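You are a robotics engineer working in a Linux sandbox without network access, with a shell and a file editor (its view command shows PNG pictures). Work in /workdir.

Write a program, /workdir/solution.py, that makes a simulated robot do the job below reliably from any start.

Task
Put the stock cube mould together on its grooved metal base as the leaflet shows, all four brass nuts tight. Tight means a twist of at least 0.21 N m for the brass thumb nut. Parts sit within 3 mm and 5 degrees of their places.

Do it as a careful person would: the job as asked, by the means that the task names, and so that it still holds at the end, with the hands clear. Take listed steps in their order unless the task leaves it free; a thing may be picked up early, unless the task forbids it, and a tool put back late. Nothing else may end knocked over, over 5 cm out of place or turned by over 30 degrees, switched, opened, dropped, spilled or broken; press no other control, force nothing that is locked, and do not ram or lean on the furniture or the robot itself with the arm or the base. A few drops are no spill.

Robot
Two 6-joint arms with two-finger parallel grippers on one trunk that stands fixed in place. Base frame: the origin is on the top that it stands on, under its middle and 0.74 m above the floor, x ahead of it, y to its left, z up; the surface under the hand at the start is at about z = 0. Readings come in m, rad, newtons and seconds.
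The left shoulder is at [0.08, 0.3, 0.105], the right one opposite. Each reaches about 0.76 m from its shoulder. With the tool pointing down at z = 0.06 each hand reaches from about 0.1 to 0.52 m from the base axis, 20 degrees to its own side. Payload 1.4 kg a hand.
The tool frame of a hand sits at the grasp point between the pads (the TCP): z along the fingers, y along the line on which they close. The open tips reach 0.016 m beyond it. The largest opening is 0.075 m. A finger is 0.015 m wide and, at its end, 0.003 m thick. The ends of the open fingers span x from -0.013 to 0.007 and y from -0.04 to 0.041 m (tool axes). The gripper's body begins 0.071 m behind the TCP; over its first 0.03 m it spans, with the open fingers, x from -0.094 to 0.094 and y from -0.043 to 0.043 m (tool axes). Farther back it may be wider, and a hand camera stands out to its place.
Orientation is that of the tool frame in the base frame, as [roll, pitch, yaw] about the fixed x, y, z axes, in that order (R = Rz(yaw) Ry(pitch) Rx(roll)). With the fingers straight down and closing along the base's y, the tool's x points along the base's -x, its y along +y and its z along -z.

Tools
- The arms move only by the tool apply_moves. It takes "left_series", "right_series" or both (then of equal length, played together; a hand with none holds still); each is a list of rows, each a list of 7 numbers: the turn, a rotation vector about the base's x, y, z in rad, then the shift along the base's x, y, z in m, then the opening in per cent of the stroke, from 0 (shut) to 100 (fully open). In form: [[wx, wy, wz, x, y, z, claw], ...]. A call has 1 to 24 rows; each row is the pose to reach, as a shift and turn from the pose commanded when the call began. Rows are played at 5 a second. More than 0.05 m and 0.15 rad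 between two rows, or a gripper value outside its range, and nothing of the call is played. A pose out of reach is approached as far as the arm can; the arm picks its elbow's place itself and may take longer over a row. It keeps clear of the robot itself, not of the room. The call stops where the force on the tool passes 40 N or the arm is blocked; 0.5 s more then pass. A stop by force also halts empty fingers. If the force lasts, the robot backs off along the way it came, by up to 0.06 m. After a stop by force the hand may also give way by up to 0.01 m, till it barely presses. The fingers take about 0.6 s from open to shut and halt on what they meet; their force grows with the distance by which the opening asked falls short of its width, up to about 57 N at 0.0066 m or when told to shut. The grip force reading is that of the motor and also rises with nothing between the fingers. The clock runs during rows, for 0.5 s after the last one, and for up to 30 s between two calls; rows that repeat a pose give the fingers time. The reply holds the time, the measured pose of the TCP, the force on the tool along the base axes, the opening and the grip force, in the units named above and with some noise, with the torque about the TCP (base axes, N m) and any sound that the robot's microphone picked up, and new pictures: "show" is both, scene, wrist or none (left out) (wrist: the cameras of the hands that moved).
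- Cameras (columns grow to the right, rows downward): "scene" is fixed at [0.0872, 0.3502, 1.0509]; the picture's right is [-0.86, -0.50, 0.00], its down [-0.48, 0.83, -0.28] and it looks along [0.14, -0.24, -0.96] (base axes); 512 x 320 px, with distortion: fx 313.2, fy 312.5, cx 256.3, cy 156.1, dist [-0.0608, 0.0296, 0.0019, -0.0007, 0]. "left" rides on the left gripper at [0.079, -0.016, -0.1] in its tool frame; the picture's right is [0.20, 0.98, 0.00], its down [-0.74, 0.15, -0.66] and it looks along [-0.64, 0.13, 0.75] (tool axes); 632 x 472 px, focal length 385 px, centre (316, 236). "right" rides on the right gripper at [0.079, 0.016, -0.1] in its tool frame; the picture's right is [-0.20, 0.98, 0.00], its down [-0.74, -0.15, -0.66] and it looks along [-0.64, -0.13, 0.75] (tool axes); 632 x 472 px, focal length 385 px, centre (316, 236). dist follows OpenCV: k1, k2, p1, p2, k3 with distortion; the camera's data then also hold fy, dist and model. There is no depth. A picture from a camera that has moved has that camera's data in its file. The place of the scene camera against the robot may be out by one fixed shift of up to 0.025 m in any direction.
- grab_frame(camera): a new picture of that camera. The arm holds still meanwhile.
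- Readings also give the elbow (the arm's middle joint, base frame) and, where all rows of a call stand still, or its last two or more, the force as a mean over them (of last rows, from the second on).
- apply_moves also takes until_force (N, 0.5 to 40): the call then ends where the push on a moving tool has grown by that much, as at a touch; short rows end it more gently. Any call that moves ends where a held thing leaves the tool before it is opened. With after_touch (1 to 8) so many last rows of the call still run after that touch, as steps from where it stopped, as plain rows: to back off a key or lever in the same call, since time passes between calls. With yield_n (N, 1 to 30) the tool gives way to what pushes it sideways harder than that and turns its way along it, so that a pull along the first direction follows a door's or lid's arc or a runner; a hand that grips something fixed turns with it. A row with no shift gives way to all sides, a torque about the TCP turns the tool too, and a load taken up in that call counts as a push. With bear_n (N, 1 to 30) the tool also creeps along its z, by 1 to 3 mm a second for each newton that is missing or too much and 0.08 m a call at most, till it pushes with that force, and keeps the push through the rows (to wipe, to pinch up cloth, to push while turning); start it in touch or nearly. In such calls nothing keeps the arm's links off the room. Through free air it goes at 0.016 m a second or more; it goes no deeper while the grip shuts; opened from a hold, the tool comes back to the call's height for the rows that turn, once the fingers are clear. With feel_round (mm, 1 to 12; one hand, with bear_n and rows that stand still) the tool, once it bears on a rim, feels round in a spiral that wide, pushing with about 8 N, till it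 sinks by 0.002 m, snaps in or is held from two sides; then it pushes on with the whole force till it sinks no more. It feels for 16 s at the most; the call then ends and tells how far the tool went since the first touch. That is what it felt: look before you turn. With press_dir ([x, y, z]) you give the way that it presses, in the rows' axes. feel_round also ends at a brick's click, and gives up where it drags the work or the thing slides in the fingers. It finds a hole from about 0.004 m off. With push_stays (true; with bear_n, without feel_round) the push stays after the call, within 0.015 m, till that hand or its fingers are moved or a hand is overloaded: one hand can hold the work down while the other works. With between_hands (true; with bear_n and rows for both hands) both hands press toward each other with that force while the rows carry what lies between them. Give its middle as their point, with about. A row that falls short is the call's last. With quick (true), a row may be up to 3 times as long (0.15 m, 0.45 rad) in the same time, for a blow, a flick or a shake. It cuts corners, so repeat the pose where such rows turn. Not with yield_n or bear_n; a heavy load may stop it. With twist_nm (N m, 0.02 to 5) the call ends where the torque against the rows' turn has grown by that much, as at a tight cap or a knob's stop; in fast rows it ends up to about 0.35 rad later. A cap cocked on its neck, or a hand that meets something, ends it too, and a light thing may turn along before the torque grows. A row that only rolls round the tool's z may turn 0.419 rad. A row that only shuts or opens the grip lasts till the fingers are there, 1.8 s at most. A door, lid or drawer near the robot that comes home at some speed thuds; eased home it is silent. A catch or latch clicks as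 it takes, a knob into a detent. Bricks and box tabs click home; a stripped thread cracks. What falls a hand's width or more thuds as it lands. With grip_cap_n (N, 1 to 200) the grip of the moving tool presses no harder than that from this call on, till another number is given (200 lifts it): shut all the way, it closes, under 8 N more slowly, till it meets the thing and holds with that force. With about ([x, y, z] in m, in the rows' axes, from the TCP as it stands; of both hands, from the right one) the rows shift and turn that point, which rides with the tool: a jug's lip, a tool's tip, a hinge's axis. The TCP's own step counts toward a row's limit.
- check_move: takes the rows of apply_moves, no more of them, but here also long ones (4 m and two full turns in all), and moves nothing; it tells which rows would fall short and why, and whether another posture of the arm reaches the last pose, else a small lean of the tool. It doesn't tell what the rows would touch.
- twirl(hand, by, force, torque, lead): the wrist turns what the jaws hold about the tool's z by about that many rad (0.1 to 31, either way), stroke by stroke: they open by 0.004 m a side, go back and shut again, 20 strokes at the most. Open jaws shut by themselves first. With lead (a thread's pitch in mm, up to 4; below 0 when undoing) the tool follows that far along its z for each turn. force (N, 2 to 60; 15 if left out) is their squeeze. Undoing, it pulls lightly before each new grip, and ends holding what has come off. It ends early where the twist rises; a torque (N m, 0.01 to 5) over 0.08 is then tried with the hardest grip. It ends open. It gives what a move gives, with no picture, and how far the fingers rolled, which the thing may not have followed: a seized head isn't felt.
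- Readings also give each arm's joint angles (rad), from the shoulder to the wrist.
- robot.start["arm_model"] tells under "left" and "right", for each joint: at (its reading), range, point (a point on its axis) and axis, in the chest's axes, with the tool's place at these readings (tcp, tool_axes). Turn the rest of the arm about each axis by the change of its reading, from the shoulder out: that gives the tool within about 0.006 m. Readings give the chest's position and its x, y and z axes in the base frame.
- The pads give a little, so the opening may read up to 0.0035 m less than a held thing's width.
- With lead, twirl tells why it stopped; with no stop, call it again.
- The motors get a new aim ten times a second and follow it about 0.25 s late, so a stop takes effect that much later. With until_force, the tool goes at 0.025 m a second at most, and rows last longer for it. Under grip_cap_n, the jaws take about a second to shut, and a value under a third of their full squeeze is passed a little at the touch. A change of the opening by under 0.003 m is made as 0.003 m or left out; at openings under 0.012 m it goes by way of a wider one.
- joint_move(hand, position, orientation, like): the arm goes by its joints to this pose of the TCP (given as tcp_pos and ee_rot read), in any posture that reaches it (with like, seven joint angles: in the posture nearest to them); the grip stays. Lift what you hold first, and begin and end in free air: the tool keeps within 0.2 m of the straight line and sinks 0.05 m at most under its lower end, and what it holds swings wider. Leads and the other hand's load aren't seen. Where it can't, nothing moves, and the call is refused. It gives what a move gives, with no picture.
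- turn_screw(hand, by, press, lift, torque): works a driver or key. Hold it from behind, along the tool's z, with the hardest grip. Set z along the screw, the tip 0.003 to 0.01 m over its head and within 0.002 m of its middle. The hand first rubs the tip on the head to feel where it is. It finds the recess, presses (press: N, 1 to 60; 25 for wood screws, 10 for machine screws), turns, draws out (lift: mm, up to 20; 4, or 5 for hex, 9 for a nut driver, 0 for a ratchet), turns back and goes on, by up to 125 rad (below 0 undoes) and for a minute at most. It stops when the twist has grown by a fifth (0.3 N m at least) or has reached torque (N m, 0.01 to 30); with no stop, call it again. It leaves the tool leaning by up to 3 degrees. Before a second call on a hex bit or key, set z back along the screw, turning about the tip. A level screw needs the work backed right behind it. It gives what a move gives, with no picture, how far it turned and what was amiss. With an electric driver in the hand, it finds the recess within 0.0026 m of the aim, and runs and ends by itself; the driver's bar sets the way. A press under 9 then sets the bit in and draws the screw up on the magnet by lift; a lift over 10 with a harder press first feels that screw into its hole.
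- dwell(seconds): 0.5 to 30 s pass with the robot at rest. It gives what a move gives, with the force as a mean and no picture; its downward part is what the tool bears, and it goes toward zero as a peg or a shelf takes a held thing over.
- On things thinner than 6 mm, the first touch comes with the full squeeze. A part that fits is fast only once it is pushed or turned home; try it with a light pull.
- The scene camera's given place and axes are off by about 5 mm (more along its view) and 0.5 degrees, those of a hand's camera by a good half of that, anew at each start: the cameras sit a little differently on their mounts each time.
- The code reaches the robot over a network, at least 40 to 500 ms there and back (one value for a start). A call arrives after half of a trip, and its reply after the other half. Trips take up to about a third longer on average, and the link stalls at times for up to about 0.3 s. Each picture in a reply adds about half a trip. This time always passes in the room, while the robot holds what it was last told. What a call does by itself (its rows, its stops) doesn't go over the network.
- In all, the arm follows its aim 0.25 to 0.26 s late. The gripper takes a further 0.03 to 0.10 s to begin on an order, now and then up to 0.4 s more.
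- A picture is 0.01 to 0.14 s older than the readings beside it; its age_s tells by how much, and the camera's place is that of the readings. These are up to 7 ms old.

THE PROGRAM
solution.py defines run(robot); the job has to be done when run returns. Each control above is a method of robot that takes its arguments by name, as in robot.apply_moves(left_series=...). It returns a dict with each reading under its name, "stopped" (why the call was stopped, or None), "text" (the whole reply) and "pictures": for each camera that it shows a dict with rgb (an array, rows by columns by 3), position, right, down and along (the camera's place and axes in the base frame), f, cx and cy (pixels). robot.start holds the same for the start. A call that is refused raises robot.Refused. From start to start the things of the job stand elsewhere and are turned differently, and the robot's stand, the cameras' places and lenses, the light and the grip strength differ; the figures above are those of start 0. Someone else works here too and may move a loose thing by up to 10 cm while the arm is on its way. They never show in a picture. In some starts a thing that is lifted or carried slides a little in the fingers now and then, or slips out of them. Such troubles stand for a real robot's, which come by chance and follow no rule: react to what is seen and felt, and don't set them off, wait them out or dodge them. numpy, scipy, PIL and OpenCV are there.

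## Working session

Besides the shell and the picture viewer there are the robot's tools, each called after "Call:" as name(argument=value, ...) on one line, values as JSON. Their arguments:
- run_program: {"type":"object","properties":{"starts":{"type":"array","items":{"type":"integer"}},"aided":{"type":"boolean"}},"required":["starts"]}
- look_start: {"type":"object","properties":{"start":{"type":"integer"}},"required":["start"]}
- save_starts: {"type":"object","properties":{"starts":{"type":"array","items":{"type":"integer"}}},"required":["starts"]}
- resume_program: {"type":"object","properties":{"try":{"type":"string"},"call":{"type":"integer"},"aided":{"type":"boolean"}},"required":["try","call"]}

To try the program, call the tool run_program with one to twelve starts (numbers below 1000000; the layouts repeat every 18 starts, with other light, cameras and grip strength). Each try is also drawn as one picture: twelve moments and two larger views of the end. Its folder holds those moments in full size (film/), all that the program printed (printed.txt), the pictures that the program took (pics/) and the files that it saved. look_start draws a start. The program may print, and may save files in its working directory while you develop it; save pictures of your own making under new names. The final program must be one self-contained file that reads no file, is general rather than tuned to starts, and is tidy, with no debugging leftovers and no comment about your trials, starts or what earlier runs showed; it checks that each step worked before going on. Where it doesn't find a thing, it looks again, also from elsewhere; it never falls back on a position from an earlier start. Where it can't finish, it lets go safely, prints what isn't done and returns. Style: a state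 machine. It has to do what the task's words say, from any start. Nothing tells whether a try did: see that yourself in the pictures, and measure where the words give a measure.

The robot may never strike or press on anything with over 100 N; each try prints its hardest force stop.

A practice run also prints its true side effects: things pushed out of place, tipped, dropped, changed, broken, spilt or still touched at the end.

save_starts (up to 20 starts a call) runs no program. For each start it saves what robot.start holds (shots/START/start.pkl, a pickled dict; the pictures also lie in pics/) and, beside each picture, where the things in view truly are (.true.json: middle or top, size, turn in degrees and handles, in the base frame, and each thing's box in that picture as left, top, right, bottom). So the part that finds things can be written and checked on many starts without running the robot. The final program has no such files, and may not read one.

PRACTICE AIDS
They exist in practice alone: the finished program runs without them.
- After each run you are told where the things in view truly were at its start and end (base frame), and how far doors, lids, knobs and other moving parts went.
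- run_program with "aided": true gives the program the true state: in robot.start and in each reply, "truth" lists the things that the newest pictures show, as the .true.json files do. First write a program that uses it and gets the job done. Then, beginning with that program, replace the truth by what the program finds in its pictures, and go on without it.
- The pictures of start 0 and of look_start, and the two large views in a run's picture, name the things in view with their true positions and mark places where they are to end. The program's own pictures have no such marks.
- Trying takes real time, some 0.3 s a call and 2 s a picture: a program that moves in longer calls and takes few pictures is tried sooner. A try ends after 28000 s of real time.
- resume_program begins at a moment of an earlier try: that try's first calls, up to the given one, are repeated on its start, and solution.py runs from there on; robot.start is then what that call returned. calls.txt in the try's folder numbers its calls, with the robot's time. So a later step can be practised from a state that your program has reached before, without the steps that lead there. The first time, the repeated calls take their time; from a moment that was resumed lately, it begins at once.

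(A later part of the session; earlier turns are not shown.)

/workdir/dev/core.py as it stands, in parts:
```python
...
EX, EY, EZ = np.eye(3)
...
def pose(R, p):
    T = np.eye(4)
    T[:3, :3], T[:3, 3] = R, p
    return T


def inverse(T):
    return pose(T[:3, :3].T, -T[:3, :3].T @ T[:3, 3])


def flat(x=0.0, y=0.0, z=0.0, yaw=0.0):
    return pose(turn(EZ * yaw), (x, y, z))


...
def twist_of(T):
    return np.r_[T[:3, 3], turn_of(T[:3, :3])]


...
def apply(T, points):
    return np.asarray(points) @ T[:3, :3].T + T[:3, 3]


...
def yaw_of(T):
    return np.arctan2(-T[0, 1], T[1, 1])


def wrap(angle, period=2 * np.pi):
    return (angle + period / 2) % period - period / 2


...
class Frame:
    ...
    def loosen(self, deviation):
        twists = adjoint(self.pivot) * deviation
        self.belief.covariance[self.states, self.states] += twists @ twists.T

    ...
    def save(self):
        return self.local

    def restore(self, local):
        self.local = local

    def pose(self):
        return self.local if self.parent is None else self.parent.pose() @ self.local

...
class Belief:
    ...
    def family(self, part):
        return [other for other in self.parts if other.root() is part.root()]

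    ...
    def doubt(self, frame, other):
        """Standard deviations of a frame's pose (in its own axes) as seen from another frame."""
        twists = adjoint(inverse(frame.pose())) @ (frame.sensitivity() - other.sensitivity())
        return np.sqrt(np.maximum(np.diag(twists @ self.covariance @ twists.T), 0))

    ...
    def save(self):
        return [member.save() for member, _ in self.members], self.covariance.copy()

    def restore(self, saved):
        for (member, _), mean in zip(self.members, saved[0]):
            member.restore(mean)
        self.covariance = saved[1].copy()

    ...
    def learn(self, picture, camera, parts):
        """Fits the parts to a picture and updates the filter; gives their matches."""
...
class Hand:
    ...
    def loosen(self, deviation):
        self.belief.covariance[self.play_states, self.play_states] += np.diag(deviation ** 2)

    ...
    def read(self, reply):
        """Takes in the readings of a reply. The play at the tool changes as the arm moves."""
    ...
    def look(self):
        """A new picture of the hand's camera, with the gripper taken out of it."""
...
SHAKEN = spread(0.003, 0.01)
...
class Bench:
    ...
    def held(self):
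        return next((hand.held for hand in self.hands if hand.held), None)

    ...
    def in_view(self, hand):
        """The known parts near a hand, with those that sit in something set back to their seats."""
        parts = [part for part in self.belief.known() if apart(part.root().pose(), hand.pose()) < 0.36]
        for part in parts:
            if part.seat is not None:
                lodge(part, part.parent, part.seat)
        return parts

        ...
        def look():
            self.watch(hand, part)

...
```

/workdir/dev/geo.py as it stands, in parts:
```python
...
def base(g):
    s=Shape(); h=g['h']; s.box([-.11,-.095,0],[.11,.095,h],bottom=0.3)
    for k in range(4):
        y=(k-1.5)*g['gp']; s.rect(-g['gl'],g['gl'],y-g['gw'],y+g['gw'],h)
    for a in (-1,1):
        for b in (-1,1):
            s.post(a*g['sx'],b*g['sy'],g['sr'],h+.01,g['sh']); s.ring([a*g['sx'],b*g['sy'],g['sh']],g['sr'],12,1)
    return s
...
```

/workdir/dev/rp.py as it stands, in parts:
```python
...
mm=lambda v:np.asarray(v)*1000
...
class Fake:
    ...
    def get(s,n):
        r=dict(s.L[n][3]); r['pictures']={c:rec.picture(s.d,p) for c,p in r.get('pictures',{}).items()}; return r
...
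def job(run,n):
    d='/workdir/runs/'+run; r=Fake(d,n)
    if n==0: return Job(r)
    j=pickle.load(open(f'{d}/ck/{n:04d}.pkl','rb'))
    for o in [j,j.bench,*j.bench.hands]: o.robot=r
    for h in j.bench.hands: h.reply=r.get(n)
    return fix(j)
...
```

```bash
cd /workdir && cat dev/ex.py dev/af.py; ls runs/031_start316 | head -20; ls runs/031_start316/ck | tr '\n' ' '
```

```text
"""offline: camera-to-base poses from the pictures alone, with the joint readings. ex.py run"""
import sys,re,glob; sys.path.insert(0,'/workdir/dev')
from rp import *
for run in sys.argv[1:]:
    st=[(int(m[1]),m[2]) for l in open(f'/workdir/runs/{run}/dbg.txt') if (m:=re.search(r'^\[(\d+)\] STATE (\w+)',l))]
    out=[]
    for (n,name),(end,_) in zip(st,st[1:]):
        if name not in('fit','inspect','screw') or end==n: continue
        j=job(run,n); b=j.bench; r=j.robot
        for k in range(n+1,end+1):
            if r.L[k][1]!='apply_moves': continue
            h=b.hands[0 if 'left_series' in r.L[k][2] else 1]
            if not r.L[k][3].get('pictures'): h.read(r.get(k)); continue
            r.n=k-1
            try: ok=b.sight(h,b.base)
            except Setback: ok=None
            if not ok or ok[0].edges<.7 or ok[0].points<170: continue
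            for p in b.seated('nut'): p.seat=flat(*p.seat[:2,3],np.clip(p.local[2,3],BAR_TOP,NUT_START))
            keep=b.belief.save(); play=h.errors[16:].copy(); h.loosen(spread(.01,.03)); b.belief.learn(h.picture,h.camera,b.belief.family(b.base))
            tw=adjoint(inverse(h.camera.pose()))@(h.camera.sensitivity()-b.base.sensitivity())
            out.append(dict(k=k,state=name,side=h.side,q=h.q,m=h.motors,rel=inverse(b.base.pose())@h.camera.pose(),C=tw@b.belief.covariance@tw.T,play=play,F=h.force,T=h.torque,base=b.base.pose(),cam=h.camera.local,err=h.errors.copy(),held=h.held and h.held.kind))
            b.belief.restore(keep)
    pickle.dump((out,[h.chain for h in b.hands]),open(f'/workdir/dev/arm_{run}.pkl','wb')); print(run,len(out),flush=True)
"""Batch fits of arm error models."""
import sys,glob; sys.path.insert(0,'/workdir/dev')
from rp import *
def data(run):
    out,chains=pickle.load(open(f'/workdir/dev/arm_{run}.pkl','rb'))
    for side,ch in zip(SIDES,chains):
        D=[d for d in out if d['side']==side and np.linalg.norm(d['F'])<7]
        if len(D)>25: yield side,ch,D
def design(ch,D):
    h=Hand.__new__(Hand); h.chain=ch; h.errors=D[-1]['err'].copy(); h.errors[16:]=0; base=D[-1]['base']; cam=D[-1]['cam']; rows=[]
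    for d in D:
        T=h.pose_at(d['q']); E=T@cam; r=twist_of(inverse(E)@base@d['rel'])
        _,P,A=ch.forward(h.bent(d['q'])); toE=adjoint(inverse(E)); J=toE@np.c_[np.cross(P,A),A].T
        rows.append(dict(d,r=r,J=J,toE=toE,Tt=T,P=P,A=A,lev=h.levers(d['q']),tool=adjoint(inverse(cam))))
    return rows
def grav(x,j,p): return np.cross(p-x['P'][j],x['A'][j])[2]
TERMS=dict(
 off=lambda x:x['J']*.04, stand=lambda x:x['toE']*.02, cam=lambda x:np.diag(spread(.002,.004)),
 sag=lambda x:x['J'][:,1:5]*x['lev']*(.028,.03,.04,.03),
 sagL=lambda x:x['J'][:,1:5]*x['lev']*(.05,.05,.3,.3),
 sagR=lambda x:x['J'][:,5:]*grav(x,5,apply(x['Tt'],(.05,0,0)))*.3,
 sagC=lambda x:np.c_[[x['J'][:,j]*(grav(x,j,apply(x['Tt'],(.05,0,0)))-grav(x,j,x['Tt'][:3,3])) for j in(3,4)]].T*.2,
 gain=lambda x:x['J']*(x['q']-(0,1.2,1.3,.8,1.57,0))*.01,
 sin1=lambda x:np.c_[x['J']*np.sin(x['q']),x['J']*np.cos(x['q'])]*.007,
 sin2=lambda x:np.c_[x['J']*np.sin(2*x['q']),x['J']*np.cos(2*x['q'])]*.003,
 length=lambda x:np.c_[[x['toE'][:,:3]@(x['P'][j+1]-x['P'][j]) for j in (1,2,3)]].T*.01,
 twist=lambda x:np.c_[[x['toE']@np.r_[np.cross(x['P'][j],a),a] for j in (1,2,3) for u in [(x['P'][j+1]-x['P'][j])/np.linalg.norm(x['P'][j+1]-x['P'][j])] for a in (u,np.cross(u,x['A'][j]))]].T*.005,
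 flex=lambda x:x['J']*(np.cross(x['A'],x['Tt'][:3,3]-x['P'])@x['F']+x['A']@x['T'])/STIFFNESS*.3,
)
def fit(rows,names,play=PLAY*.6):
    X=[np.hstack([TERMS[n](x) for n in names]) for x in rows]; W=[np.linalg.inv(x['C']+(x['tool']*play)@(x['tool']*play).T) for x in rows]
    w=np.ones(len(rows))
    for _ in range(3):
        H=np.eye(X[0].shape[1])+sum(k*a.T@b@a for k,a,b in zip(w,X,W)); th=np.linalg.solve(H,sum(k*a.T@b@x['r'] for k,a,b,x in zip(w,X,W,rows)))
        res=[x['r']-a@th for x,a in zip(rows,X)]; chi=np.array([r@b@r for r,b in zip(res,W)]); w=1/(1+chi/30)
    return th,np.array([np.linalg.solve(x['tool'],r) for x,r in zip(rows,res)]),(30*np.log(1+chi/30)).sum()+th@th+np.linalg.slogdet(H)[1]
RUNS=[f.split('arm_')[1][:-4] for f in sorted(glob.glob('/workdir/dev/arm_*.pkl'))]
SETS=[(run[-3:]+side[0],design(ch,D)) for run in RUNS for side,ch,D in data(run)]
B=['off','stand','cam','sag']
if __name__=='__main__':
    print('      ',*['%6s'%n for n,_ in SETS]); print('n     ',*['%6d'%len(r) for _,r in SETS])
    b=[fit(r,B) for _,r in SETS]; print('base  ',*['%6.0f'%x[2] for x in b],mm(np.vstack([x[1] for x in b]).std(0)))
    for extra in [[n] for n in TERMS if n not in B]+[a.split(',') for a in sys.argv[1:]]:
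        f=[fit(r,B+extra) for _,r in SETS]; print('%-6s'%','.join(extra),*['%6.0f'%(x[2]-y[2]) for x,y in zip(f,b)],mm(np.vstack([x[1] for x in f]).std(0)))
calls.txt
ck
dbg.txt
film
film.png
im
log.pkl
ov
pics
printed.txt
solution.py
0000.pkl 0052.pkl 0062.pkl 0083.pkl 0087.pkl 0116.pkl 0119.pkl 0120.pkl 0133.pkl 0137.pkl 0150.pkl 0153.pkl 0154.pkl 0168.pkl 0172.pkl 0187.pkl 0190.pkl 0191.pkl 0200.pkl 0204.pkl 0210.pkl 0213.pkl 0214.pkl 0221.pkl 0225.pkl 0248.pkl 0251.pkl 0252.pkl 0259.pkl 0263.pkl 0283.pkl 0286.pkl 0287.pkl 0297.pkl 0301.pkl 0320.pkl 0323.pkl 0324.pkl 0334.pkl 0338.pkl 0363.pkl 0366.pkl 0367.pkl 0379.pkl 0383.pkl 0400.pkl 0403.pkl 0404.pkl 0414.pkl 0418.pkl 0438.pkl 0441.pkl 0442.pkl 0461.pkl 0470.pkl 0494.pkl 0497.pkl 0499.pkl 0500.pkl 0509.pkl 0513.pkl 0537.pkl 0540.pkl 0541.pkl 0542.pkl 0551.pkl 0556.pkl 0644.pkl 0647.pkl 0724.pkl 0727.pkl 0794.pkl 0799.pkl 0801.pkl 0804.pkl 0805.pkl 0815.pkl 0819.pkl 0881.pkl 0884.pkl 0885.pkl 0894.pkl 0899.pkl 0912.pkl 0915.pkl 0916.pkl 0924.pkl 0929.pkl 0945.pkl 0948.pkl 0949.pkl 0956.pkl 0960.pkl 0996.pkl 0999.pkl 1000.pkl 1003.pkl 1011.pkl 1021.pkl 1026.pkl 1028.pkl 1031.pkl 1032.pkl 1041.pkl 1046.pkl 1067.pkl 1070.pkl 1071.pkl 1171.pkl 1261.pkl 1444.pkl 1474.pkl 1559.pkl 1599.pkl 1628.pkl 1692.pkl 1709.pkl 1723.pkl 1737.pkl 1752.pkl 1768.pkl 1771.pkl 
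```

```bash
cd /workdir && cat > dev/w1.py <<'E'
import sys; sys.path.insert(0,'/workdir/dev')
from rp import *
run='031_start316'
def tr(r,name):
    return [u for u in r.get('truth') or [] if name in u['name']]
for ck,ks in ((556,(558,562,564,570,582,586)),(647,(649,653))):
  for k in ks:
    j=job(run,ck); b=j.bench; r=j.robot; h=b.hands[1]
    for q in range(ck+1,k): 
        if r.L[q][1]=='apply_moves': h.read(r.get(q))
    r.n=k-1; pic=h.look(); rep=r.get(k)
    tb=tr(rep,'mould base')[0]; B=flat(*tb['centre'][:2],0,np.radians(tb['yaw']))
    if abs(wrap(yaw_of(B)-yaw_of(b.base.pose())))>2: B=B@flat(yaw=np.pi)
    bar=max(tr(rep,'bar'),key=lambda u:u['centre'][2]); lid=tr(rep,'lid')[0]
    print(k,'true bar',mm(apply(inverse(B),bar['centre'])),'lid',mm(apply(inverse(B),lid['centre'])),'base err',mm(twist_of(inverse(B)@b.base.pose())))
    parts=b.in_view(h); keep=b.belief.save()
    for name,dev,ps in (('prior',0,parts),('shaken',1,parts),('loose',6,parts),('prior fam',0,None),('shaken fam',1,None),('loose fam',6,None)):
        h.loosen(dev*SHAKEN) if dev<2 else h.loosen(SHAKEN)
        ps=ps or b.belief.family(b.base)+[h.held]
        m=b.belief.learn(pic,h.camera,ps)
        if dev>2:
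            for _ in range(3): h.loosen(SHAKEN*2); b.in_view(h); m=b.belief.learn(pic,h.camera,ps)
        print('   ',name,mm(apply(inverse(b.base.pose())@h.held.pose(),EZ*.006)),'lid',mm(b.things['lid'][0].local[:3,3]),'play',mm(h.errors[16:]),'doubt',mm(b.belief.doubt(h.held,b.base)[:3]),*['%s%d:%.2f'%(p.kind[:7],x.points,x.edges) for p,x in m.items() if x.points>8])
        b.belief.restore(keep)
E
OMP_NUM_THREADS=1 python3 dev/w1.py
```

```text
558 true bar [58.7 -0.8 95. ] lid [ 1.7  1.4 59. ] base err [  3.8 -10.5  -0.1  -0.3  -0.2  24.4]
    prior [59.2 -6.7 92.7] lid [ 1.3  0.3 40.8] play [-0.6 -1.7 -2.4 -0.1 -6.   5.2] doubt [1.3 0.4 0.5] base47:0.82 lid93:0.74 cross r47:0.39 bar84:0.91 bar109:0.76
    shaken [58.8 -7.2 93.1] lid [ 0.9 -0.1 40.9] play [ -1.1  -2.2  -2.7  -1.2 -14.7  14.9] doubt [1.3 0.5 0.6] base46:0.62 lid94:0.75 cross r45:0.74 bar84:0.91 bar110:0.91
    loose [58.6 -5.2 92.4] lid [ 0.9  0.1 40.9] play [  1.5  -2.3  -2.8  -2.2 -34.   10.8] doubt [1.3 0.4 0.5] base47:0.81 lid95:0.86 cross r47:0.73 bar84:0.92 bar111:0.91
    prior fam [59.3 -6.7 92.4] lid [ 1.2  0.3 40.8] play [-0.5 -1.6 -2.1  1.4 -6.   4.7] doubt [1.3 0.4 0.6] base47:0.82 lid94:0.67 bar110:0.77 bar84:0.91
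    shaken fam [58.9 -6.  92.8] lid [ 1.1  0.1 40.8] play [  0.1  -2.1  -2.8  -2.  -16.2   6.2] doubt [1.5 0.5 0.7] base47:0.83 lid95:0.77 bar109:0.89 bar84:0.91
    loose fam [58.4 -3.9 92.9] lid [ 0.8  0.3 40.8] play [  2.5  -2.7  -3.7  -6.5 -33.1   5.6] doubt [1.4 0.5 0.6] base47:0.91 lid95:0.89 bar112:0.93 bar84:0.92
562 true bar [58.3  5.3 90. ] lid [ 1.7  1.4 59. ] base err [  3.8 -10.5  -0.1  -0.3  -0.2  24.4]
    prior [58.6 -0.1 88.8] lid [ 1.1  0.2 40.8] play [-0.6 -1.4 -2.6 -0.2 -3.9  2. ] doubt [1.3 0.4 0.5] base49:0.81 lid100:0.76 cross r51:0.36 bar84:0.92 bar115:0.65
    shaken [58.4  0.5 88.9] lid [ 0.6 -0.3 40.9] play [  0.1  -1.7  -2.9  -1.  -21.5  12.1] doubt [1.4 0.4 0.6] base49:0.75 lid103:0.76 cross r49:0.63 bar84:0.92 bar116:0.93
    loose [58.2  1.  88.3] lid [ 0.8 -0.  40.9] play [  1.1  -1.9  -2.7  -1.9 -33.    9.2] doubt [1.3 0.4 0.5] base49:0.82 lid103:0.87 cross r50:0.71 bar84:0.92 bar116:0.90
    prior fam [58.8 -0.2 88.3] lid [ 1.2  0.3 40.8] play [-0.6 -1.2 -2.1  1.7 -3.8  1.4] doubt [1.4 0.4 0.6] base49:0.76 lid100:0.71 bar113:0.70 bar84:0.92
    shaken fam [59.   1.3 87.9] lid [ 1.2 -0.1 40.9] play [  1.1  -1.   -2.3   3.7 -17.8   1.4] doubt [1.4 0.5 0.7] base50:0.85 lid103:0.78 bar115:0.89 bar84:0.92
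    loose fam [58.1  1.9 88.6] lid [ 0.8  0.4 40.8] play [  1.9  -2.1  -3.2  -4.7 -30.2   4.6] doubt [1.4 0.5 0.6] base50:0.89 lid103:0.86 bar116:0.91 bar84:0.92
564 true bar [59.1  6.5 92. ] lid [ 1.7  1.4 59. ] base err [  3.8 -10.5  -0.1  -0.3  -0.2  24.4]
    prior [59.4 -0.  90.2] lid [ 1.2  0.1 40.8] play [-0.5 -1.9 -2.   1.2 -4.   1.3] doubt [1.3 0.4 0.5] base49:0.80 lid100:0.72 cross r56:0.41 bar84:0.93 bar113:0.66
    shaken [59.2  1.6 89.9] lid [ 1.  -0.2 40.9] play [  1.2  -2.3  -2.4  -0.4 -20.1   2.9] doubt [1.4 0.4 0.6] base50:0.83 lid101:0.70 cross r56:0.54 bar84:0.93 bar113:0.90
    loose [59.1  1.2 89.5] lid [ 0.9  0.1 40.9] play [  1.4  -2.4  -2.    1.2 -34.6   9.1] doubt [1.3 0.4 0.5] base49:0.81 lid101:0.86 cross r54:0.76 bar84:0.93 bar116:0.88
    prior fam [59.5  0.  89.9] lid [ 1.2  0.2 40.8] play [-0.4 -1.8 -1.8  2.6 -3.7  0.8] doubt [1.3 0.4 0.6] base49:0.79 lid100:0.70 bar113:0.67 bar84:0.93
    shaken fam [59.7  1.6 89.5] lid [ 1.2 -0.1 40.9] play [  1.3  -1.7  -2.    5.2 -17.2   1.3] doubt [1.5 0.5 0.7] base50:0.83 lid100:0.73 bar112:0.89 bar84:0.93
    loose fam [58.9  2.2 89.9] lid [ 0.9  0.5 40.9] play [  2.3  -2.6  -2.7  -1.8 -31.    3.9] doubt [1.4 0.5 0.6] base50:0.90 lid102:0.85 bar116:0.92 bar84:0.93
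570 true bar [61.5  5.  86. ] lid [ 1.7  1.4 59. ] base err [  3.8 -10.5  -0.1  -0.3  -0.2  24.4]
    prior [61.5 -0.8 84.5] lid [ 1.   0.3 40.9] play [-1.  -1.6 -2.2  0.5 -3.6  0.5] doubt [1.3 0.3 0.5] base50:0.81 lid98:0.76 cross r53:0.39 bar84:0.93 bar108:0.65
    shaken [61.3  1.  84.2] lid [ 0.9  0.2 40.9] play [  0.8  -2.   -2.7  -1.  -20.1   2.9] doubt [1.4 0.4 0.6] base50:0.87 lid102:0.78 cross r53:0.55 bar84:0.93 bar110:0.90
    loose [61.2 -0.  83.7] lid [ 0.9  0.  40.9] play [  0.5  -2.1  -2.    0.5 -35.2   9.5] doubt [1.3 0.4 0.5] base50:0.80 lid101:0.88 cross r51:0.74 bar84:0.94 bar111:0.89
    prior fam [61.7 -0.8 84.1] lid [ 1.1  0.4 40.8] play [-0.9 -1.4 -1.9  2.4 -3.  -0.2] doubt [1.4 0.4 0.6] base50:0.81 lid99:0.72 bar108:0.66 bar84:0.93
    shaken fam [61.5  0.8 84. ] lid [ 1.   0.1 40.9] play [  0.7  -1.7  -2.5   1.8 -19.    3.4] doubt [1.5 0.5 0.7] base50:0.84 lid102:0.77 bar110:0.90 bar84:0.93
    loose fam [61.2  0.9 84. ] lid [ 0.9  0.5 40.9] play [  1.2  -2.1  -2.6  -1.9 -30.7   4.8] doubt [1.4 0.5 0.6] base50:0.89 lid102:0.87 bar111:0.93 bar84:0.94
582 true bar [59.6  8.6 92. ] lid [ 1.7  1.4 59. ] base err [  3.8 -10.5  -0.1  -0.3  -0.2  24.4]
    prior [60.2  2.8 89.9] lid [ 1.2  0.1 40.8] play [-0.7 -1.8 -2.1  0.5 -3.1  0.7] doubt [1.3 0.4 0.6] base50:0.77 lid105:0.70 cross r56:0.31 bar84:0.79 bar114:0.62
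    shaken [59.9  4.5 89.7] lid [ 1.  -0.2 40.9] play [  1.1  -2.3  -2.6  -2.2 -22.1   3.3] doubt [1.4 0.4 0.6] base50:0.84 lid108:0.80 cross r56:0.49 bar84:0.79 bar114:0.91
    loose [59.7  4.2 89.5] lid [ 0.8 -0.  40.9] play [  1.2  -2.5  -2.3  -1.9 -33.5  10.1] doubt [1.3 0.4 0.5] base50:0.82 lid108:0.87 cross r54:0.73 bar84:0.88 bar117:0.91
    prior fam [60.5  3.7 89.1] lid [ 1.2 -0.6 41. ] play [ 0.3 -1.5 -1.6  2.7 -2.5  0.1] doubt [1.3 0.4 0.6] base50:0.78 lid107:0.61 bar115:0.68 bar84:0.79
    shaken fam [60.5  4.9 89.3] lid [ 1.2  0.3 40.9] play [  1.5  -1.7  -2.3   3.5 -16.8   2.1] doubt [1.3 0.5 0.7] base50:0.84 lid109:0.76 bar115:0.90 bar84:0.79
    loose fam [59.7  5.2 89.7] lid [ 0.9  0.6 40.9] play [  2.1  -2.6  -2.8  -3.9 -30.9   5.2] doubt [1.3 0.5 0.6] base50:0.88 lid108:0.86 bar118:0.93 bar84:0.88
586 true bar [60.3  5.7 93. ] lid [ 1.7  1.4 59. ] base err [  3.8 -10.5  -0.1  -0.3  -0.2  24.4]
    prior [60.8  1.  90.2] lid [ 1.2 -0.3 40.9] play [ 0.2 -0.8 -1.5  2.7 -2.4  0.3] doubt [1.3 0.4 0.6] base49:0.76 lid103:0.63 cross r53:0.27 bar84:0.80 bar114:0.67
    shaken [59.9  0.3 91.5] lid [ 1.   0.1 40.8] play [ -0.6  -1.9  -2.6  -4.6 -16.9   9.3] doubt [1.4 0.4 0.6] base49:0.77 lid99:0.77 cross r53:0.46 bar84:0.80 bar114:0.89
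    loose [60.   1.3 90.7] lid [ 0.8  0.1 40.9] play [  1.   -1.8  -2.2  -2.5 -34.2  10.2] doubt [1.3 0.4 0.5] base49:0.84 lid103:0.88 cross r53:0.70 bar84:0.88 bar115:0.89
    prior fam [60.8  0.9 90.3] lid [ 1.2 -0.3 41. ] play [ 0.1 -0.9 -1.6  2.  -2.8  0.5] doubt [1.4 0.4 0.6] base49:0.80 lid101:0.62 bar113:0.69 bar84:0.80
    shaken fam [60.9  1.4 90.3] lid [ 1.2 -0.1 40.9] play [  0.8  -0.8  -1.8   4.2 -16.3   1.4] doubt [1.5 0.5 0.7] base49:0.83 lid102:0.76 bar114:0.89 bar84:0.80
    loose fam [60.   2.1 91. ] lid [ 0.9  0.5 40.9] play [  1.5  -1.8  -2.7  -4.3 -30.4   5.7] doubt [1.4 0.5 0.6] base49:0.90 lid103:0.88 bar116:0.92 bar84:0.88
649 true bar [61.5  9.1 92. ] lid [ 1.7  1.4 59. ] base err [  3.8 -10.8  -0.1  -0.   -0.1  24.4]
    prior [61.8  1.3 90. ] lid [ 1.1 -0.4 40.9] play [ 0.3 -0.6 -1.3 -0.5 -5.4  2.4] doubt [1.  0.3 0.4] base49:0.83 lid106:0.76 cross r59:0.49 bar93:0.90 bar112:0.89
    shaken [61.6  1.7 90. ] lid [ 0.9  0.1 40.9] play [  0.8  -0.9  -1.5  -1.7 -15.    5.3] doubt [1.1 0.4 0.5] base49:0.85 lid106:0.84 cross r58:0.51 bar93:0.90 bar113:0.92
    loose [61.6  1.2 89.6] lid [ 0.8  0.1 41. ] play [  0.6  -0.8  -1.    0.  -22.    9.9] doubt [1.  0.4 0.5] base49:0.81 lid104:0.86 cross r58:0.76 bar93:0.90 bar113:0.89
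    prior fam [62.   1.3 89.7] lid [ 1.1 -0.4 40.9] play [ 0.3 -0.4 -1.1  1.1 -4.6  1.7] doubt [1.1 0.4 0.5] base49:0.80 lid107:0.75 bar111:0.89 bar93:0.90
    shaken fam [61.8  1.8 89.9] lid [ 1.   0.1 40.9] play [  0.9  -0.7  -1.5  -0.5 -12.9   3.8] doubt [1.1 0.5 0.6] base49:0.86 lid107:0.84 bar113:0.92 bar93:0.90
    loose fam [61.6  2.1 89.9] lid [ 0.9  0.4 40.9] play [  1.3  -0.8  -1.5  -1.7 -17.6   4. ] doubt [1.  0.5 0.6] base49:0.88 lid107:0.85 bar113:0.92 bar93:0.90
653 true bar [60.   6.7 93. ] lid [ 1.7  1.4 59. ] base err [  3.8 -10.8  -0.1  -0.   -0.1  24.4]
    prior [60.1 -1.4 90.4] lid [ 1.1  0.5 40.8] play [-0.6 -0.6 -1.  -0.9 -2.5  1.7] doubt [1.  0.3 0.4] base48:0.84 lid98:0.81 cross r58:0.50 bar93:0.90 bar110:0.83
    shaken [60.   0.  90.2] lid [ 0.9  0.  40.9] play [  1.   -0.7  -1.3  -1.5 -13.7   2.4] doubt [1.1 0.4 0.5] base49:0.88 lid102:0.85 cross r58:0.54 bar93:0.90 bar113:0.91
    loose [59.9 -0.3 90. ] lid [ 0.8  0.1 40.9] play [  0.9  -0.8  -1.   -0.1 -21.7   9.2] doubt [1.  0.4 0.5] base48:0.81 lid103:0.88 cross r57:0.77 bar93:0.90 bar113:0.89
    prior fam [60.2 -1.2 90.1] lid [ 1.1  0.5 40.8] play [-0.3 -0.5 -0.8  0.5 -2.8  1.4] doubt [1.1 0.4 0.5] base49:0.84 lid101:0.78 bar110:0.86 bar93:0.90
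    shaken fam [60.2  0.1 90.1] lid [ 1.   0.1 40.9] play [  1.   -0.5  -1.2   0.3 -12.2   2.4] doubt [1.2 0.5 0.6] base49:0.86 lid101:0.85 bar113:0.92 bar93:0.90
    loose fam [59.8  0.6 90.3] lid [ 0.9  0.5 40.9] play [  1.6  -0.9  -1.5  -2.2 -17.6   3.8] doubt [1.1 0.5 0.6] base49:0.91 lid103:0.86 bar113:0.92 bar93:0.90
```

```bash
cd /workdir && cat src/20_picture.py; sed -n 1,252p src/10_shapes.py
```

```text
# ----------------------------------------------------------------------------------------------
# Pictures: projection, edges and colours
# ----------------------------------------------------------------------------------------------

# Colours as log(red / green) and log(blue / green), with their spread.
COLOURS = {TABLE: (-0.18, 0.19, 0.07), GREY: (0.0, 0.0, 0.06), GREEN: (-0.50, -0.35, 0.16), WOOD: (0.26, -0.36, 0.13),
           ORANGE: (0.52, -0.92, 0.20), BRASS: (0.20, -0.78, 0.17)}


class Picture:
    def __init__(self, data):
        self.rgb = np.ascontiguousarray(data["rgb"])
        self.height, self.width = self.rgb.shape[:2]
        self.focal = np.array([data["f"], data.get("fy", data["f"])], float)
        self.centre = np.array([data["cx"], data["cy"]], float) - 0.5
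        self.dist = None if data.get("dist") is None else np.array(data["dist"], float)
        self.place = pose(orthonormal(np.array([data["right"], data["down"], data["along"]], float).T), data["position"])
        self.log = np.log(cv2.GaussianBlur(self.rgb.astype(np.float32), (0, 0), 0.7) + 12)
        self.free = np.ones((self.height, self.width), np.uint8)
        self._colours = self._edge_maps = None

    def pixels(self, points):
        xy = points[..., :2] / np.maximum(points[..., 2:], 1e-3)
        if self.dist is not None:
            k1, k2, p1, p2, k3 = self.dist[:5]
            x, y = xy[..., 0], xy[..., 1]
            r = np.minimum(x * x + y * y, 2.0)
            scale = 1 + r * (k1 + r * (k2 + r * k3))
            xy = np.stack([x * scale + 2 * p1 * x * y + p2 * (r + 2 * x * x),
                           y * scale + p1 * (r + 2 * y * y) + 2 * p2 * x * y], -1)
        return xy * self.focal + self.centre

    def lookup(self, image, pixels, outside=0):
        """Values of an image at these pixels."""
        u, v = np.clip(pixels[..., 0], -9, 9999).round().astype(int), np.clip(pixels[..., 1], -9, 9999).round().astype(int)
        inside = (u >= 2) & (v >= 2) & (u < self.width - 2) & (v < self.height - 2)
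        values = image[v * inside, u * inside]
        return np.where(inside.reshape(inside.shape + (1,) * (image.ndim - 2)), values, outside)

    def block(self, points, margin):
        """Takes the outline of these points (camera axes) out of the picture."""
        hull = cv2.convexHull(np.clip(self.pixels(points), -3000, 3000).astype(np.int32))
        cv2.fillConvexPoly(self.free, hull, 0)
        cv2.polylines(self.free, [hull], True, 0, 2 * margin)

    def project(self, points, directions):
        """Pixels of edge points (camera axes), the edges' normals there, and how little they are foreshortened."""
        pixels = self.pixels(points)
        along = self.pixels(points + 1e-4 * directions) - pixels
        length = np.linalg.norm(along, axis=1) + 1e-12
        return pixels, np.c_[-along[:, 1], along[:, 0]] / length[:, None], length * points[:, 2] / self.focal[0] / 1e-4

    def contrast(self, pixels, normals, reach):
        """How fast the picture changes across each model edge, at offsets half a pixel apart."""
        across = np.arange(-reach - 1, reach + 1.01, 0.5)
        line = (pixels[:, None] + across[None, :, None] * normals[:, None]).astype(np.float32)
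        along = np.c_[normals[:, 1], -normals[:, 0]].astype(np.float32)[:, None]
        profile = sum(cv2.remap(self.log, line + shift * along, None, cv2.INTER_LINEAR, borderMode=cv2.BORDER_REPLICATE)
                      for shift in (-2, -1, 0, 1, 2)) / 5
        return np.sqrt(((profile[:, 2:] - profile[:, :-2]) ** 2).mean(2))

    def nearest(self, pixels, normals, reach):
        """For each model edge and each half pixel across it, the offset of the nearest picture edge and how clear it is."""
        slope = self.contrast(pixels, normals, reach)
        middle, index = slope[:, 1:-1], np.arange(4 * reach + 1)
        peaks = (middle >= slope[:, :-2]) & (middle > slope[:, 2:]) & (middle > 0.016)
        before = np.maximum.accumulate(np.where(peaks, index, -999), 1)
        after = np.minimum.accumulate(np.where(peaks, index, 999)[:, ::-1], 1)[:, ::-1]
        best = np.where(index - before < after - index, before, after)
        return best / 2 - reach, np.clip((np.take_along_axis(middle, np.clip(best, 0, index[-1]), 1) - 0.006) / 0.022, 0, 1)

    def snap(self, pixels, normals, reach):
        """Looks across each model edge for a picture edge; gives its offset and how clear it is (0 to 1)."""
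        slope = self.contrast(pixels, normals, reach)
        middle, offsets = slope[:, 1:-1], np.arange(-reach, reach + 0.01, 0.5)
        merit = np.minimum(middle, 0.05) ** 0.5 * middle ** 0.15 * np.exp(-0.5 * (offsets / (0.6 * reach)) ** 2)
        merit *= (middle >= slope[:, :-2]) & (middle > slope[:, 2:])
        row, best = np.arange(len(merit)), merit.argmax(1)
        before, peak, after = slope[row, best], slope[row, best + 1], slope[row, best + 2]
        offset = offsets[best] + 0.25 * np.clip((before - after) / np.minimum(before - 2 * peak + after, -1e-9), -1, 1)
        return offset, np.where(merit[row, best] > 0, np.clip((peak - 0.006) / 0.022, 0, 1), 0)

    def edge_distances(self, left_out=0):
        """For 12 directions of the normal, the distance from each pixel to the nearest such edge, in quarter pixels."""
        smooth = cv2.GaussianBlur(self.log, (0, 0), 1.0)
        gx, gy = cv2.Sobel(smooth, cv2.CV_32F, 1, 0) / 8, cv2.Sobel(smooth, cv2.CV_32F, 0, 1) / 8
        channel = (gx * gx + gy * gy).argmax(2)[..., None]
        gx, gy = (np.take_along_axis(g, channel, 2)[..., 0] for g in (gx, gy))
        edges = cv2.Canny((gx * 1e4).astype(np.int16), (gy * 1e4).astype(np.int16), 110, 190, L2gradient=True) > 255 * left_out
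        angle = np.arctan2(gy, gx)
        others = (np.uint8(~(edges & (np.abs(wrap(angle - k * np.pi / 12, np.pi)) < 0.26))) for k in range(12))
        return np.stack([cv2.convertScaleAbs(cv2.distanceTransform(other, cv2.DIST_L2, 3), alpha=4) for other in others], -1)

    def edge_maps(self):
        if self._edge_maps is None:
            self._edge_maps = self.edge_distances()
        return self._edge_maps

    def hits(self, distances, pixels, angles, width):
        """From 0 to 1: how near these pixels are to edges whose normals have these angles."""
        u = np.clip(pixels[..., 0], 0, self.width - 1).round().astype(int)
        v = np.clip(pixels[..., 1], 0, self.height - 1).round().astype(int)
        return np.exp(distances[v, u, np.round(angles * 12 / np.pi).astype(int) % 12] / (-4 * width))

    def colours(self):
        """For each pixel, the shares of the colour classes; all zero where it can't be told."""
        if self._colours is None:
            log = np.log(cv2.GaussianBlur(self.rgb.astype(np.float32), (0, 0), 0.6) + 6)
            chroma = np.stack([log[..., 0] - log[..., 1], log[..., 2] - log[..., 1]], -1)
            light = log.mean(2)
            table = np.array(COLOURS[TABLE][:2])
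            cast, level = table, np.median(light)
            blue = (np.linalg.norm(chroma - table, axis=2) < 0.15) & (self.free > 0)
            if blue.mean() > 0.04:
                cast, level = np.median(chroma[blue], 0), np.median(light[blue])
            chroma -= np.clip(0.7 * (cast - table), -0.06, 0.06).astype(np.float32)
            cost = np.stack([np.linalg.norm(chroma - np.float32(c[:2]), axis=2) / c[2] for c in COLOURS.values()], -1)
            share = 1 / (1 + cost ** 2) ** 3
            share /= share.sum(2, keepdims=True)
            dark = np.clip((level - 0.25 - light) / 0.25, 0, 1) * (share[..., GREY] + 0.5 * share[..., TABLE])
            share = np.concatenate([share * (1 - dark[..., None]), dark[..., None]], 2)
            self._colours = (share * self.free[..., None]).astype(np.float16)
        return self._colours


# ----------------------------------------------------------------------------------------------
# Models of the parts: x along the part, z up, origin in the middle of the underside
# ----------------------------------------------------------------------------------------------

TABLE, GREY, GREEN, WOOD, ORANGE, BRASS, DARK = range(7)
PITCH = 0.030
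SLAT = 0.0025
BASE_TOP = 0.020
GROOVE_FLOOR = 0.012
GRID_TOP = 0.048
LID_SKIRT, LID_TOP = 0.007, 0.013
BAR_FLOOR = GRID_TOP - LID_SKIRT + LID_TOP
BAR_TOP = BAR_FLOOR + 0.012
STUD_X, STUD_Y, STUD_TOP = 0.060, 0.080, 0.078
RACK_FLOOR, RACK_TOP = 0.007, 0.0155
NUT_RADIUS, NUT_COLLAR, NUT_HEIGHT = 0.0134, 0.006, 0.016
NUT_START = STUD_TOP - 0.005
FINGER_TIP = 0.016
STUDS = [(x, y) for x in (-STUD_X, STUD_X) for y in (-STUD_Y, STUD_Y)]
# The leaflet's steps, each with its seats on the base.
LEAFLET = {"long slat": [flat(0, (k - 1.5) * PITCH, GROOVE_FLOOR) for k in range(4)],
           "cross slat": [flat((k - 2.5) * PITCH, 0, BASE_TOP, np.pi / 2) for k in range(6)],
           "lid": [flat(0, 0, GRID_TOP - LID_SKIRT)],
           "bar": [flat(x, 0, BAR_FLOOR, np.pi / 2) for x in (-STUD_X, STUD_X)],
           "nut": [flat(x, y, NUT_START) for x, y in STUDS]}


class Shape:
    """Points on a part's edges and the boxes that fill it.

    A row of edges holds the point, the edge's direction, the normals of the two faces that meet
    there and a weight. Posts are upright cylinders, whose outline depends on the eye. Echoes are
    shifts that leave most of its edges on each other.
    """

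    def __init__(self, size=None, colour=GREY, spacing=0.004):
        self.size, self.colour, self.spacing = size, colour, spacing
        self.edges = np.zeros((0, 13))
        self.solids = np.zeros((0, 2, 3))
        self.posts, self.echoes = [], []

    def edge(self, a, b, face, other=None, weight=1.0):
        a, b = np.array(a, float), np.array(b, float)
        length = np.linalg.norm(b - a)
        count = max(1, round(length / self.spacing))
        along = (np.arange(count)[:, None] + 0.5) / count
        rest = np.r_[(b - a) / length, face, face if other is None else other, weight]
        self.edges = np.vstack([self.edges, np.hstack([a + along * (b - a), np.tile(rest, (count, 1))])])

    def solid(self, low, high):
        self.solids = np.concatenate([self.solids, [[low, high]]])

    def box(self, low, high, foot=0.3, weight=1.0):
        self.solid(low, high)
        ends, axes = np.array([low, high], float), np.eye(3)
        for k, u, v in itertools.product(range(3), (0, 1), (0, 1)):
            i, j = (k + 1) % 3, (k + 2) % 3
            a = ends[0].copy()
            a[i], a[j] = ends[u, i], ends[v, j]
            b = a.copy()
            b[k] = ends[1, k]
            share = foot if k != 2 and a[2] == ends[0, 2] else 1.0
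            if share:
                self.edge(a, b, axes[i] * (2 * u - 1), axes[j] * (2 * v - 1), weight * share)

    def slot(self, half_length, y, half_width, z, weight=1.0):
        for sign in (-1, 1):
            side = y + sign * half_width
            self.edge((-half_length, side, z), (half_length, side, z), EZ, weight=weight)
            end = sign * half_length
            self.edge((end, y - half_width, z), (end, y + half_width, z), EZ, weight=2 * weight)

    def ring(self, x, y, z, radius, count, rim=True, face=EZ, weight=1.0):
        angle = np.arange(count) * 2 * np.pi / count
        out = np.c_[np.cos(angle), np.sin(angle), 0 * angle]
        faces = np.tile(face, (count, 1))
        rows = np.c_[(x, y, z) + radius * out, np.cross(EZ, out), faces, out if rim else faces, np.full(count, weight)]
        self.edges = np.vstack([self.edges, rows])

    def post(self, x, y, radius, low, high):
        self.posts.append((x, y, radius, low, high))
        for a, b in ((0.92, 0.38), (0.7, 0.7), (0.38, 0.92))[(0 if radius > 0.01 else 1):(3 if radius > 0.01 else 2)]:
            self.solid((x - a * radius, y - b * radius, low), (x + a * radius, y + b * radius, high))

    def facing(self, eye):
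        """The edge rows that are turned toward an eye (given in the part's frame)."""
        sight = eye - self.edges[:, :3]
        sight /= np.linalg.norm(sight, axis=1)[:, None]
        cosine = np.maximum((sight * self.edges[:, 6:9]).sum(1), (sight * self.edges[:, 9:12]).sum(1))
        rows = [self.edges[cosine > 0.03]]
        for x, y, radius, low, high in self.posts:
            dx, dy = eye[0] - x, eye[1] - y
            if np.hypot(dx, dy) > 1.2 * radius:
                z = np.arange(low + 0.002, high - 0.001, self.spacing)
                for sign in (-1, 1):
                    angle = np.arctan2(dy, dx) + sign * np.arccos(radius / np.hypot(dx, dy))
                    row = np.tile(np.r_[x + radius * np.cos(angle), y + radius * np.sin(angle), 0, EZ, EZ, EZ, 1], (len(z), 1))
                    row[:, 2] = z
                    rows.append(row)
        return np.vstack(rows)

    def hides(self, points, eye):
        """Which points (in the part's frame) it hides from the eye."""
        if not len(self.solids) or not len(points):
            return np.zeros(len(points), bool)
        ray = eye - points
        ray = np.where(np.abs(ray) < 1e-9, 1e-9, ray)[:, None]
        one = (self.solids[None, :, 0] + 0.0003 - points[:, None]) / ray
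        two = (self.solids[None, :, 1] - 0.0003 - points[:, None]) / ray
        enter, leave = np.minimum(one, two).max(2), np.maximum(one, two).min(2)
        return ((leave > np.maximum(enter, 0.004)) & (enter < 1)).any(1)

    def outline(self):
        """Points on the edges of the box round the part."""
        length, width, height = self.size
        return np.array([(x, y, z) for x in np.linspace(-length / 2, length / 2, int(length / 0.025) + 2)
                         for y in np.linspace(-width / 2, width / 2, int(width / 0.025) + 2) for z in (0, height)])

    def gap(self, points):
        """How far points (in the part's frame) are from its boxes."""
        out = np.maximum(self.solids[None, :, 0] - points[:, None], points[:, None] - self.solids[None, :, 1])
        return (np.linalg.norm(np.maximum(out, 0), axis=2) + np.minimum(out.max(2), 0)).min(1)


def base_shape():
    shape = Shape((0.22, 0.19, BASE_TOP))
    shape.box((-0.11, -0.095, 0), (0.11, 0.095, BASE_TOP), foot=0.15)
    for k in range(4):
        shape.slot(0.0905, (k - 1.5) * PITCH, 0.003, BASE_TOP, 0.7)
    for x, y in STUDS:
        shape.post(x, y, 0.004, BASE_TOP + 0.006, STUD_TOP)
        shape.ring(x, y, STUD_TOP, 0.004, 10)
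    return shape


def slat_shape(half_length, height, notches, upward, colour):
    """A slat with notches that open upward or downward."""
    shape = Shape((2 * half_length, 2 * SLAT, height), colour, 0.003)
    mouth, back = (height, 0.0) if upward else (0.0, height)
    out = EZ if upward else -EZ
    root, chamfer = mouth - 0.0145 * out[2], 0.0013
    centres = (np.arange(notches) - (notches - 1) / 2) * PITCH
    marks = np.r_[-half_length, np.c_[centres - 0.003, centres + 0.003].ravel(), half_length]
    shape.solid((-half_length, -SLAT, min(root, back)), (half_length, SLAT, max(root, back)))
    for a, b in zip(marks[::2], marks[1::2]):
        inner = root - 0.001 * out[2]
        shape.solid((a, -SLAT, min(inner, mouth)), (b, SLAT, max(inner, mouth)))
        cut = [chamfer * (abs(x) < half_length) for x in (a, b)]
        for side in (-1, 1):
            shape.edge((a + cut[0], side * SLAT, mouth), (b - cut[1], side * SLAT, mouth), out, side * EY)
        for x, sign, c in ((a, -1, cut[0]), (b, 1, cut[1])):
            shape.edge((x - sign * c, -SLAT, mouth), (x - sign * c, SLAT, mouth), out, out if c else sign * EX)
            for side in (-1, 1):
                y = side * SLAT
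                shape.edge((x, y, root if c else back), (x, y, mouth - c * out[2]), sign * EX, side * EY)
    for side in (-1, 1):
        y = side * SLAT
        shape.edge((-half_length, y, back), (half_length, y, back), -out, side * EY)
        shape.edge((side * half_length, -SLAT, back), (side * half_length, SLAT, back), -out, side * EX, 2.0)
        for x in centres:
            shape.edge((x - 0.003, y, root), (x + 0.003, y, root), out, side * EY)
    return shape


def rack_shape(half_length, half_width, slots, pitch, slot_length):
    shape = Shape((2 * half_length, 2 * half_width, RACK_TOP), WOOD)
    shape.box((-half_length, -half_width, 0), (half_length, half_width, RACK_TOP), foot=0.15)
    shape.slots, shape.echoes = (np.arange(slots) - (slots - 1) / 2) * pitch, [-pitch * EY, pitch * EY]
    for y in shape.slots:
        shape.slot(slot_length / 2 + 0.001, y, 0.0033, RACK_TOP, 0.3)
    return shape


def lid_shape():
    shape = Shape((0.191, 0.131, LID_TOP), GREEN)
    shape.box((-0.0955, -0.0655, 0), (0.0955, 0.0655, LID_TOP - 0.0005))
    shape.box((-0.0228, -0.0067, LID_TOP), (0.0228, 0.0067, 0.0345), weight=0.7)
    return shape


def bar_shape():
    shape = Shape((0.19, 0.024, 0.012), WOOD, 0.003)
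    shape.box((-0.095, -0.012, 0), (0.095, 0.012, 0.0118))
    shape.edges[np.abs(shape.edges[:, 0]) > 0.0945, 12] *= 1.5
    shape.echoes = [0.006 * k * EX for k in range(-10, 11) if k]
    for x in (-STUD_Y, STUD_Y):
        shape.ring(x, 0, 0.012, 0.0055, 14, rim=False)
    return shape


def nut_shape():
    shape = Shape((2 * NUT_RADIUS, 2 * NUT_RADIUS, NUT_HEIGHT), BRASS, 0.002)
    shape.post(0, 0, NUT_RADIUS, NUT_COLLAR, NUT_HEIGHT)
    shape.solid((-0.007, -0.007, 0), (0.007, 0.007, NUT_COLLAR + 0.001))
    shape.ring(0, 0, NUT_HEIGHT, NUT_RADIUS, 48)
    shape.ring(0, 0, NUT_COLLAR, NUT_RADIUS, 48, face=-EZ, weight=0.5)
    shape.ring(0, 0, NUT_HEIGHT, 0.0043, 18, rim=False)
    shape.ring(0, 0, 0, 0.0043, 18, rim=False, face=-EZ)
    shape.ring(0, 0, 0, 0.008, 28, rim=False, face=-EZ, weight=0.5)
    return shape


# A finger's corners in tool axes, with y counted outward from its pad.
FINGER = dict(tip=(0.0056, 0.0001, 0.016), tip_out=(0.0059, 0.0027, 0.0159), knee=(0.0059, 0.0077, -0.0113),
              root_out=(0.0062, 0.0216, -0.045), root=(0.0057, 0.0026, -0.045), heel=(-0.0074, -0.0001, 0.0145),
              back=(-0.0459, 0.0019, -0.03))


def finger_point(corner, side, opening):
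    return np.array([corner[0], side * (opening / 2 + corner[1]), corner[2]])


def fingers_shape(opening):
    shape = Shape(colour=DARK, spacing=0.002)
    for side in (-1, 1):
        at = {name: finger_point(corner, side, opening) for name, corner in FINGER.items()}
        for a, b, face, weight in (("tip", "tip_out", EX, 3), ("tip_out", "knee", EX, 1), ("knee", "root_out", EX, 0.3),
                                   ("tip", "root", side * EY, 0.5), ("tip", "heel", -side * EY, 1),
                                   ("heel", "back", -side * EY, 0.5)):
            shape.edge(at[a], at[b], face, weight=weight)
    return shape


def finger_hulls(opening):
    """Convex pieces that cover both fingers as the hand's camera sees them."""
    point = [FINGER[name] for name in ("tip", "tip_out", "heel", "knee")]
    knee = [FINGER["knee"], (0.006, 0.001, -0.0113), (-0.031, 0.001, -0.0113), (-0.031, 0.0077, -0.0113)]
    root = [(0.007, 0.002, -0.062), (0.007, 0.03, -0.058), (-0.075, 0.002, -0.062), (-0.075, 0.03, -0.062)]
    return [np.array([finger_point(corner, side, opening) for corner in piece])
            for side in (-1, 1) for piece in (point + knee, knee + root)]


def gripper_points(opening, camera):
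    """Points on the outside of the fingers, the gripper's body and the camera, in tool axes."""
    points = []
    for z in np.r_[0.016:-0.02:-0.006, -0.03:-0.072:-0.01]:
        back = np.interp(-z, (-0.0145, 0.03, 0.071), (-0.0074, -0.046, -0.09))
        thick = np.interp(-z, (-0.016, 0.0113, 0.045), (0.003, 0.0077, 0.0216))
        for x in np.linspace(back, 0.006, int((0.006 - back) / 0.012) + 2):
            points += [(x, side * min(opening / 2 + y, 0.046), z) for side in (-1, 1) for y in (0, thick)]
    points += itertools.product(np.linspace(-0.094, 0.04, 8), np.linspace(-0.043, 0.043, 5), (-0.071,))
    points += itertools.product((-0.094, 0.04), (-0.043, 0, 0.043), (-0.1, -0.16))
    points += itertools.product((0.055, 0.08, 0.105), camera[1] + np.array([-0.023, 0, 0.023]), (-0.083, -0.105, -0.13))
    return np.array(points)


SHAPES = {"base": base_shape(), "long rack": rack_shape(0.1003, 0.0602, 4, 0.030, 0.18),
          "cross rack": rack_shape(0.0705, 0.096, 6, 0.032, 0.12), "long slat": slat_shape(0.09, 0.036, 6, True, GREY),
          "cross slat": slat_shape(0.06, 0.028, 4, False, ORANGE), "lid": lid_shape(), "bar": bar_shape(),
          "nut": nut_shape()}
```

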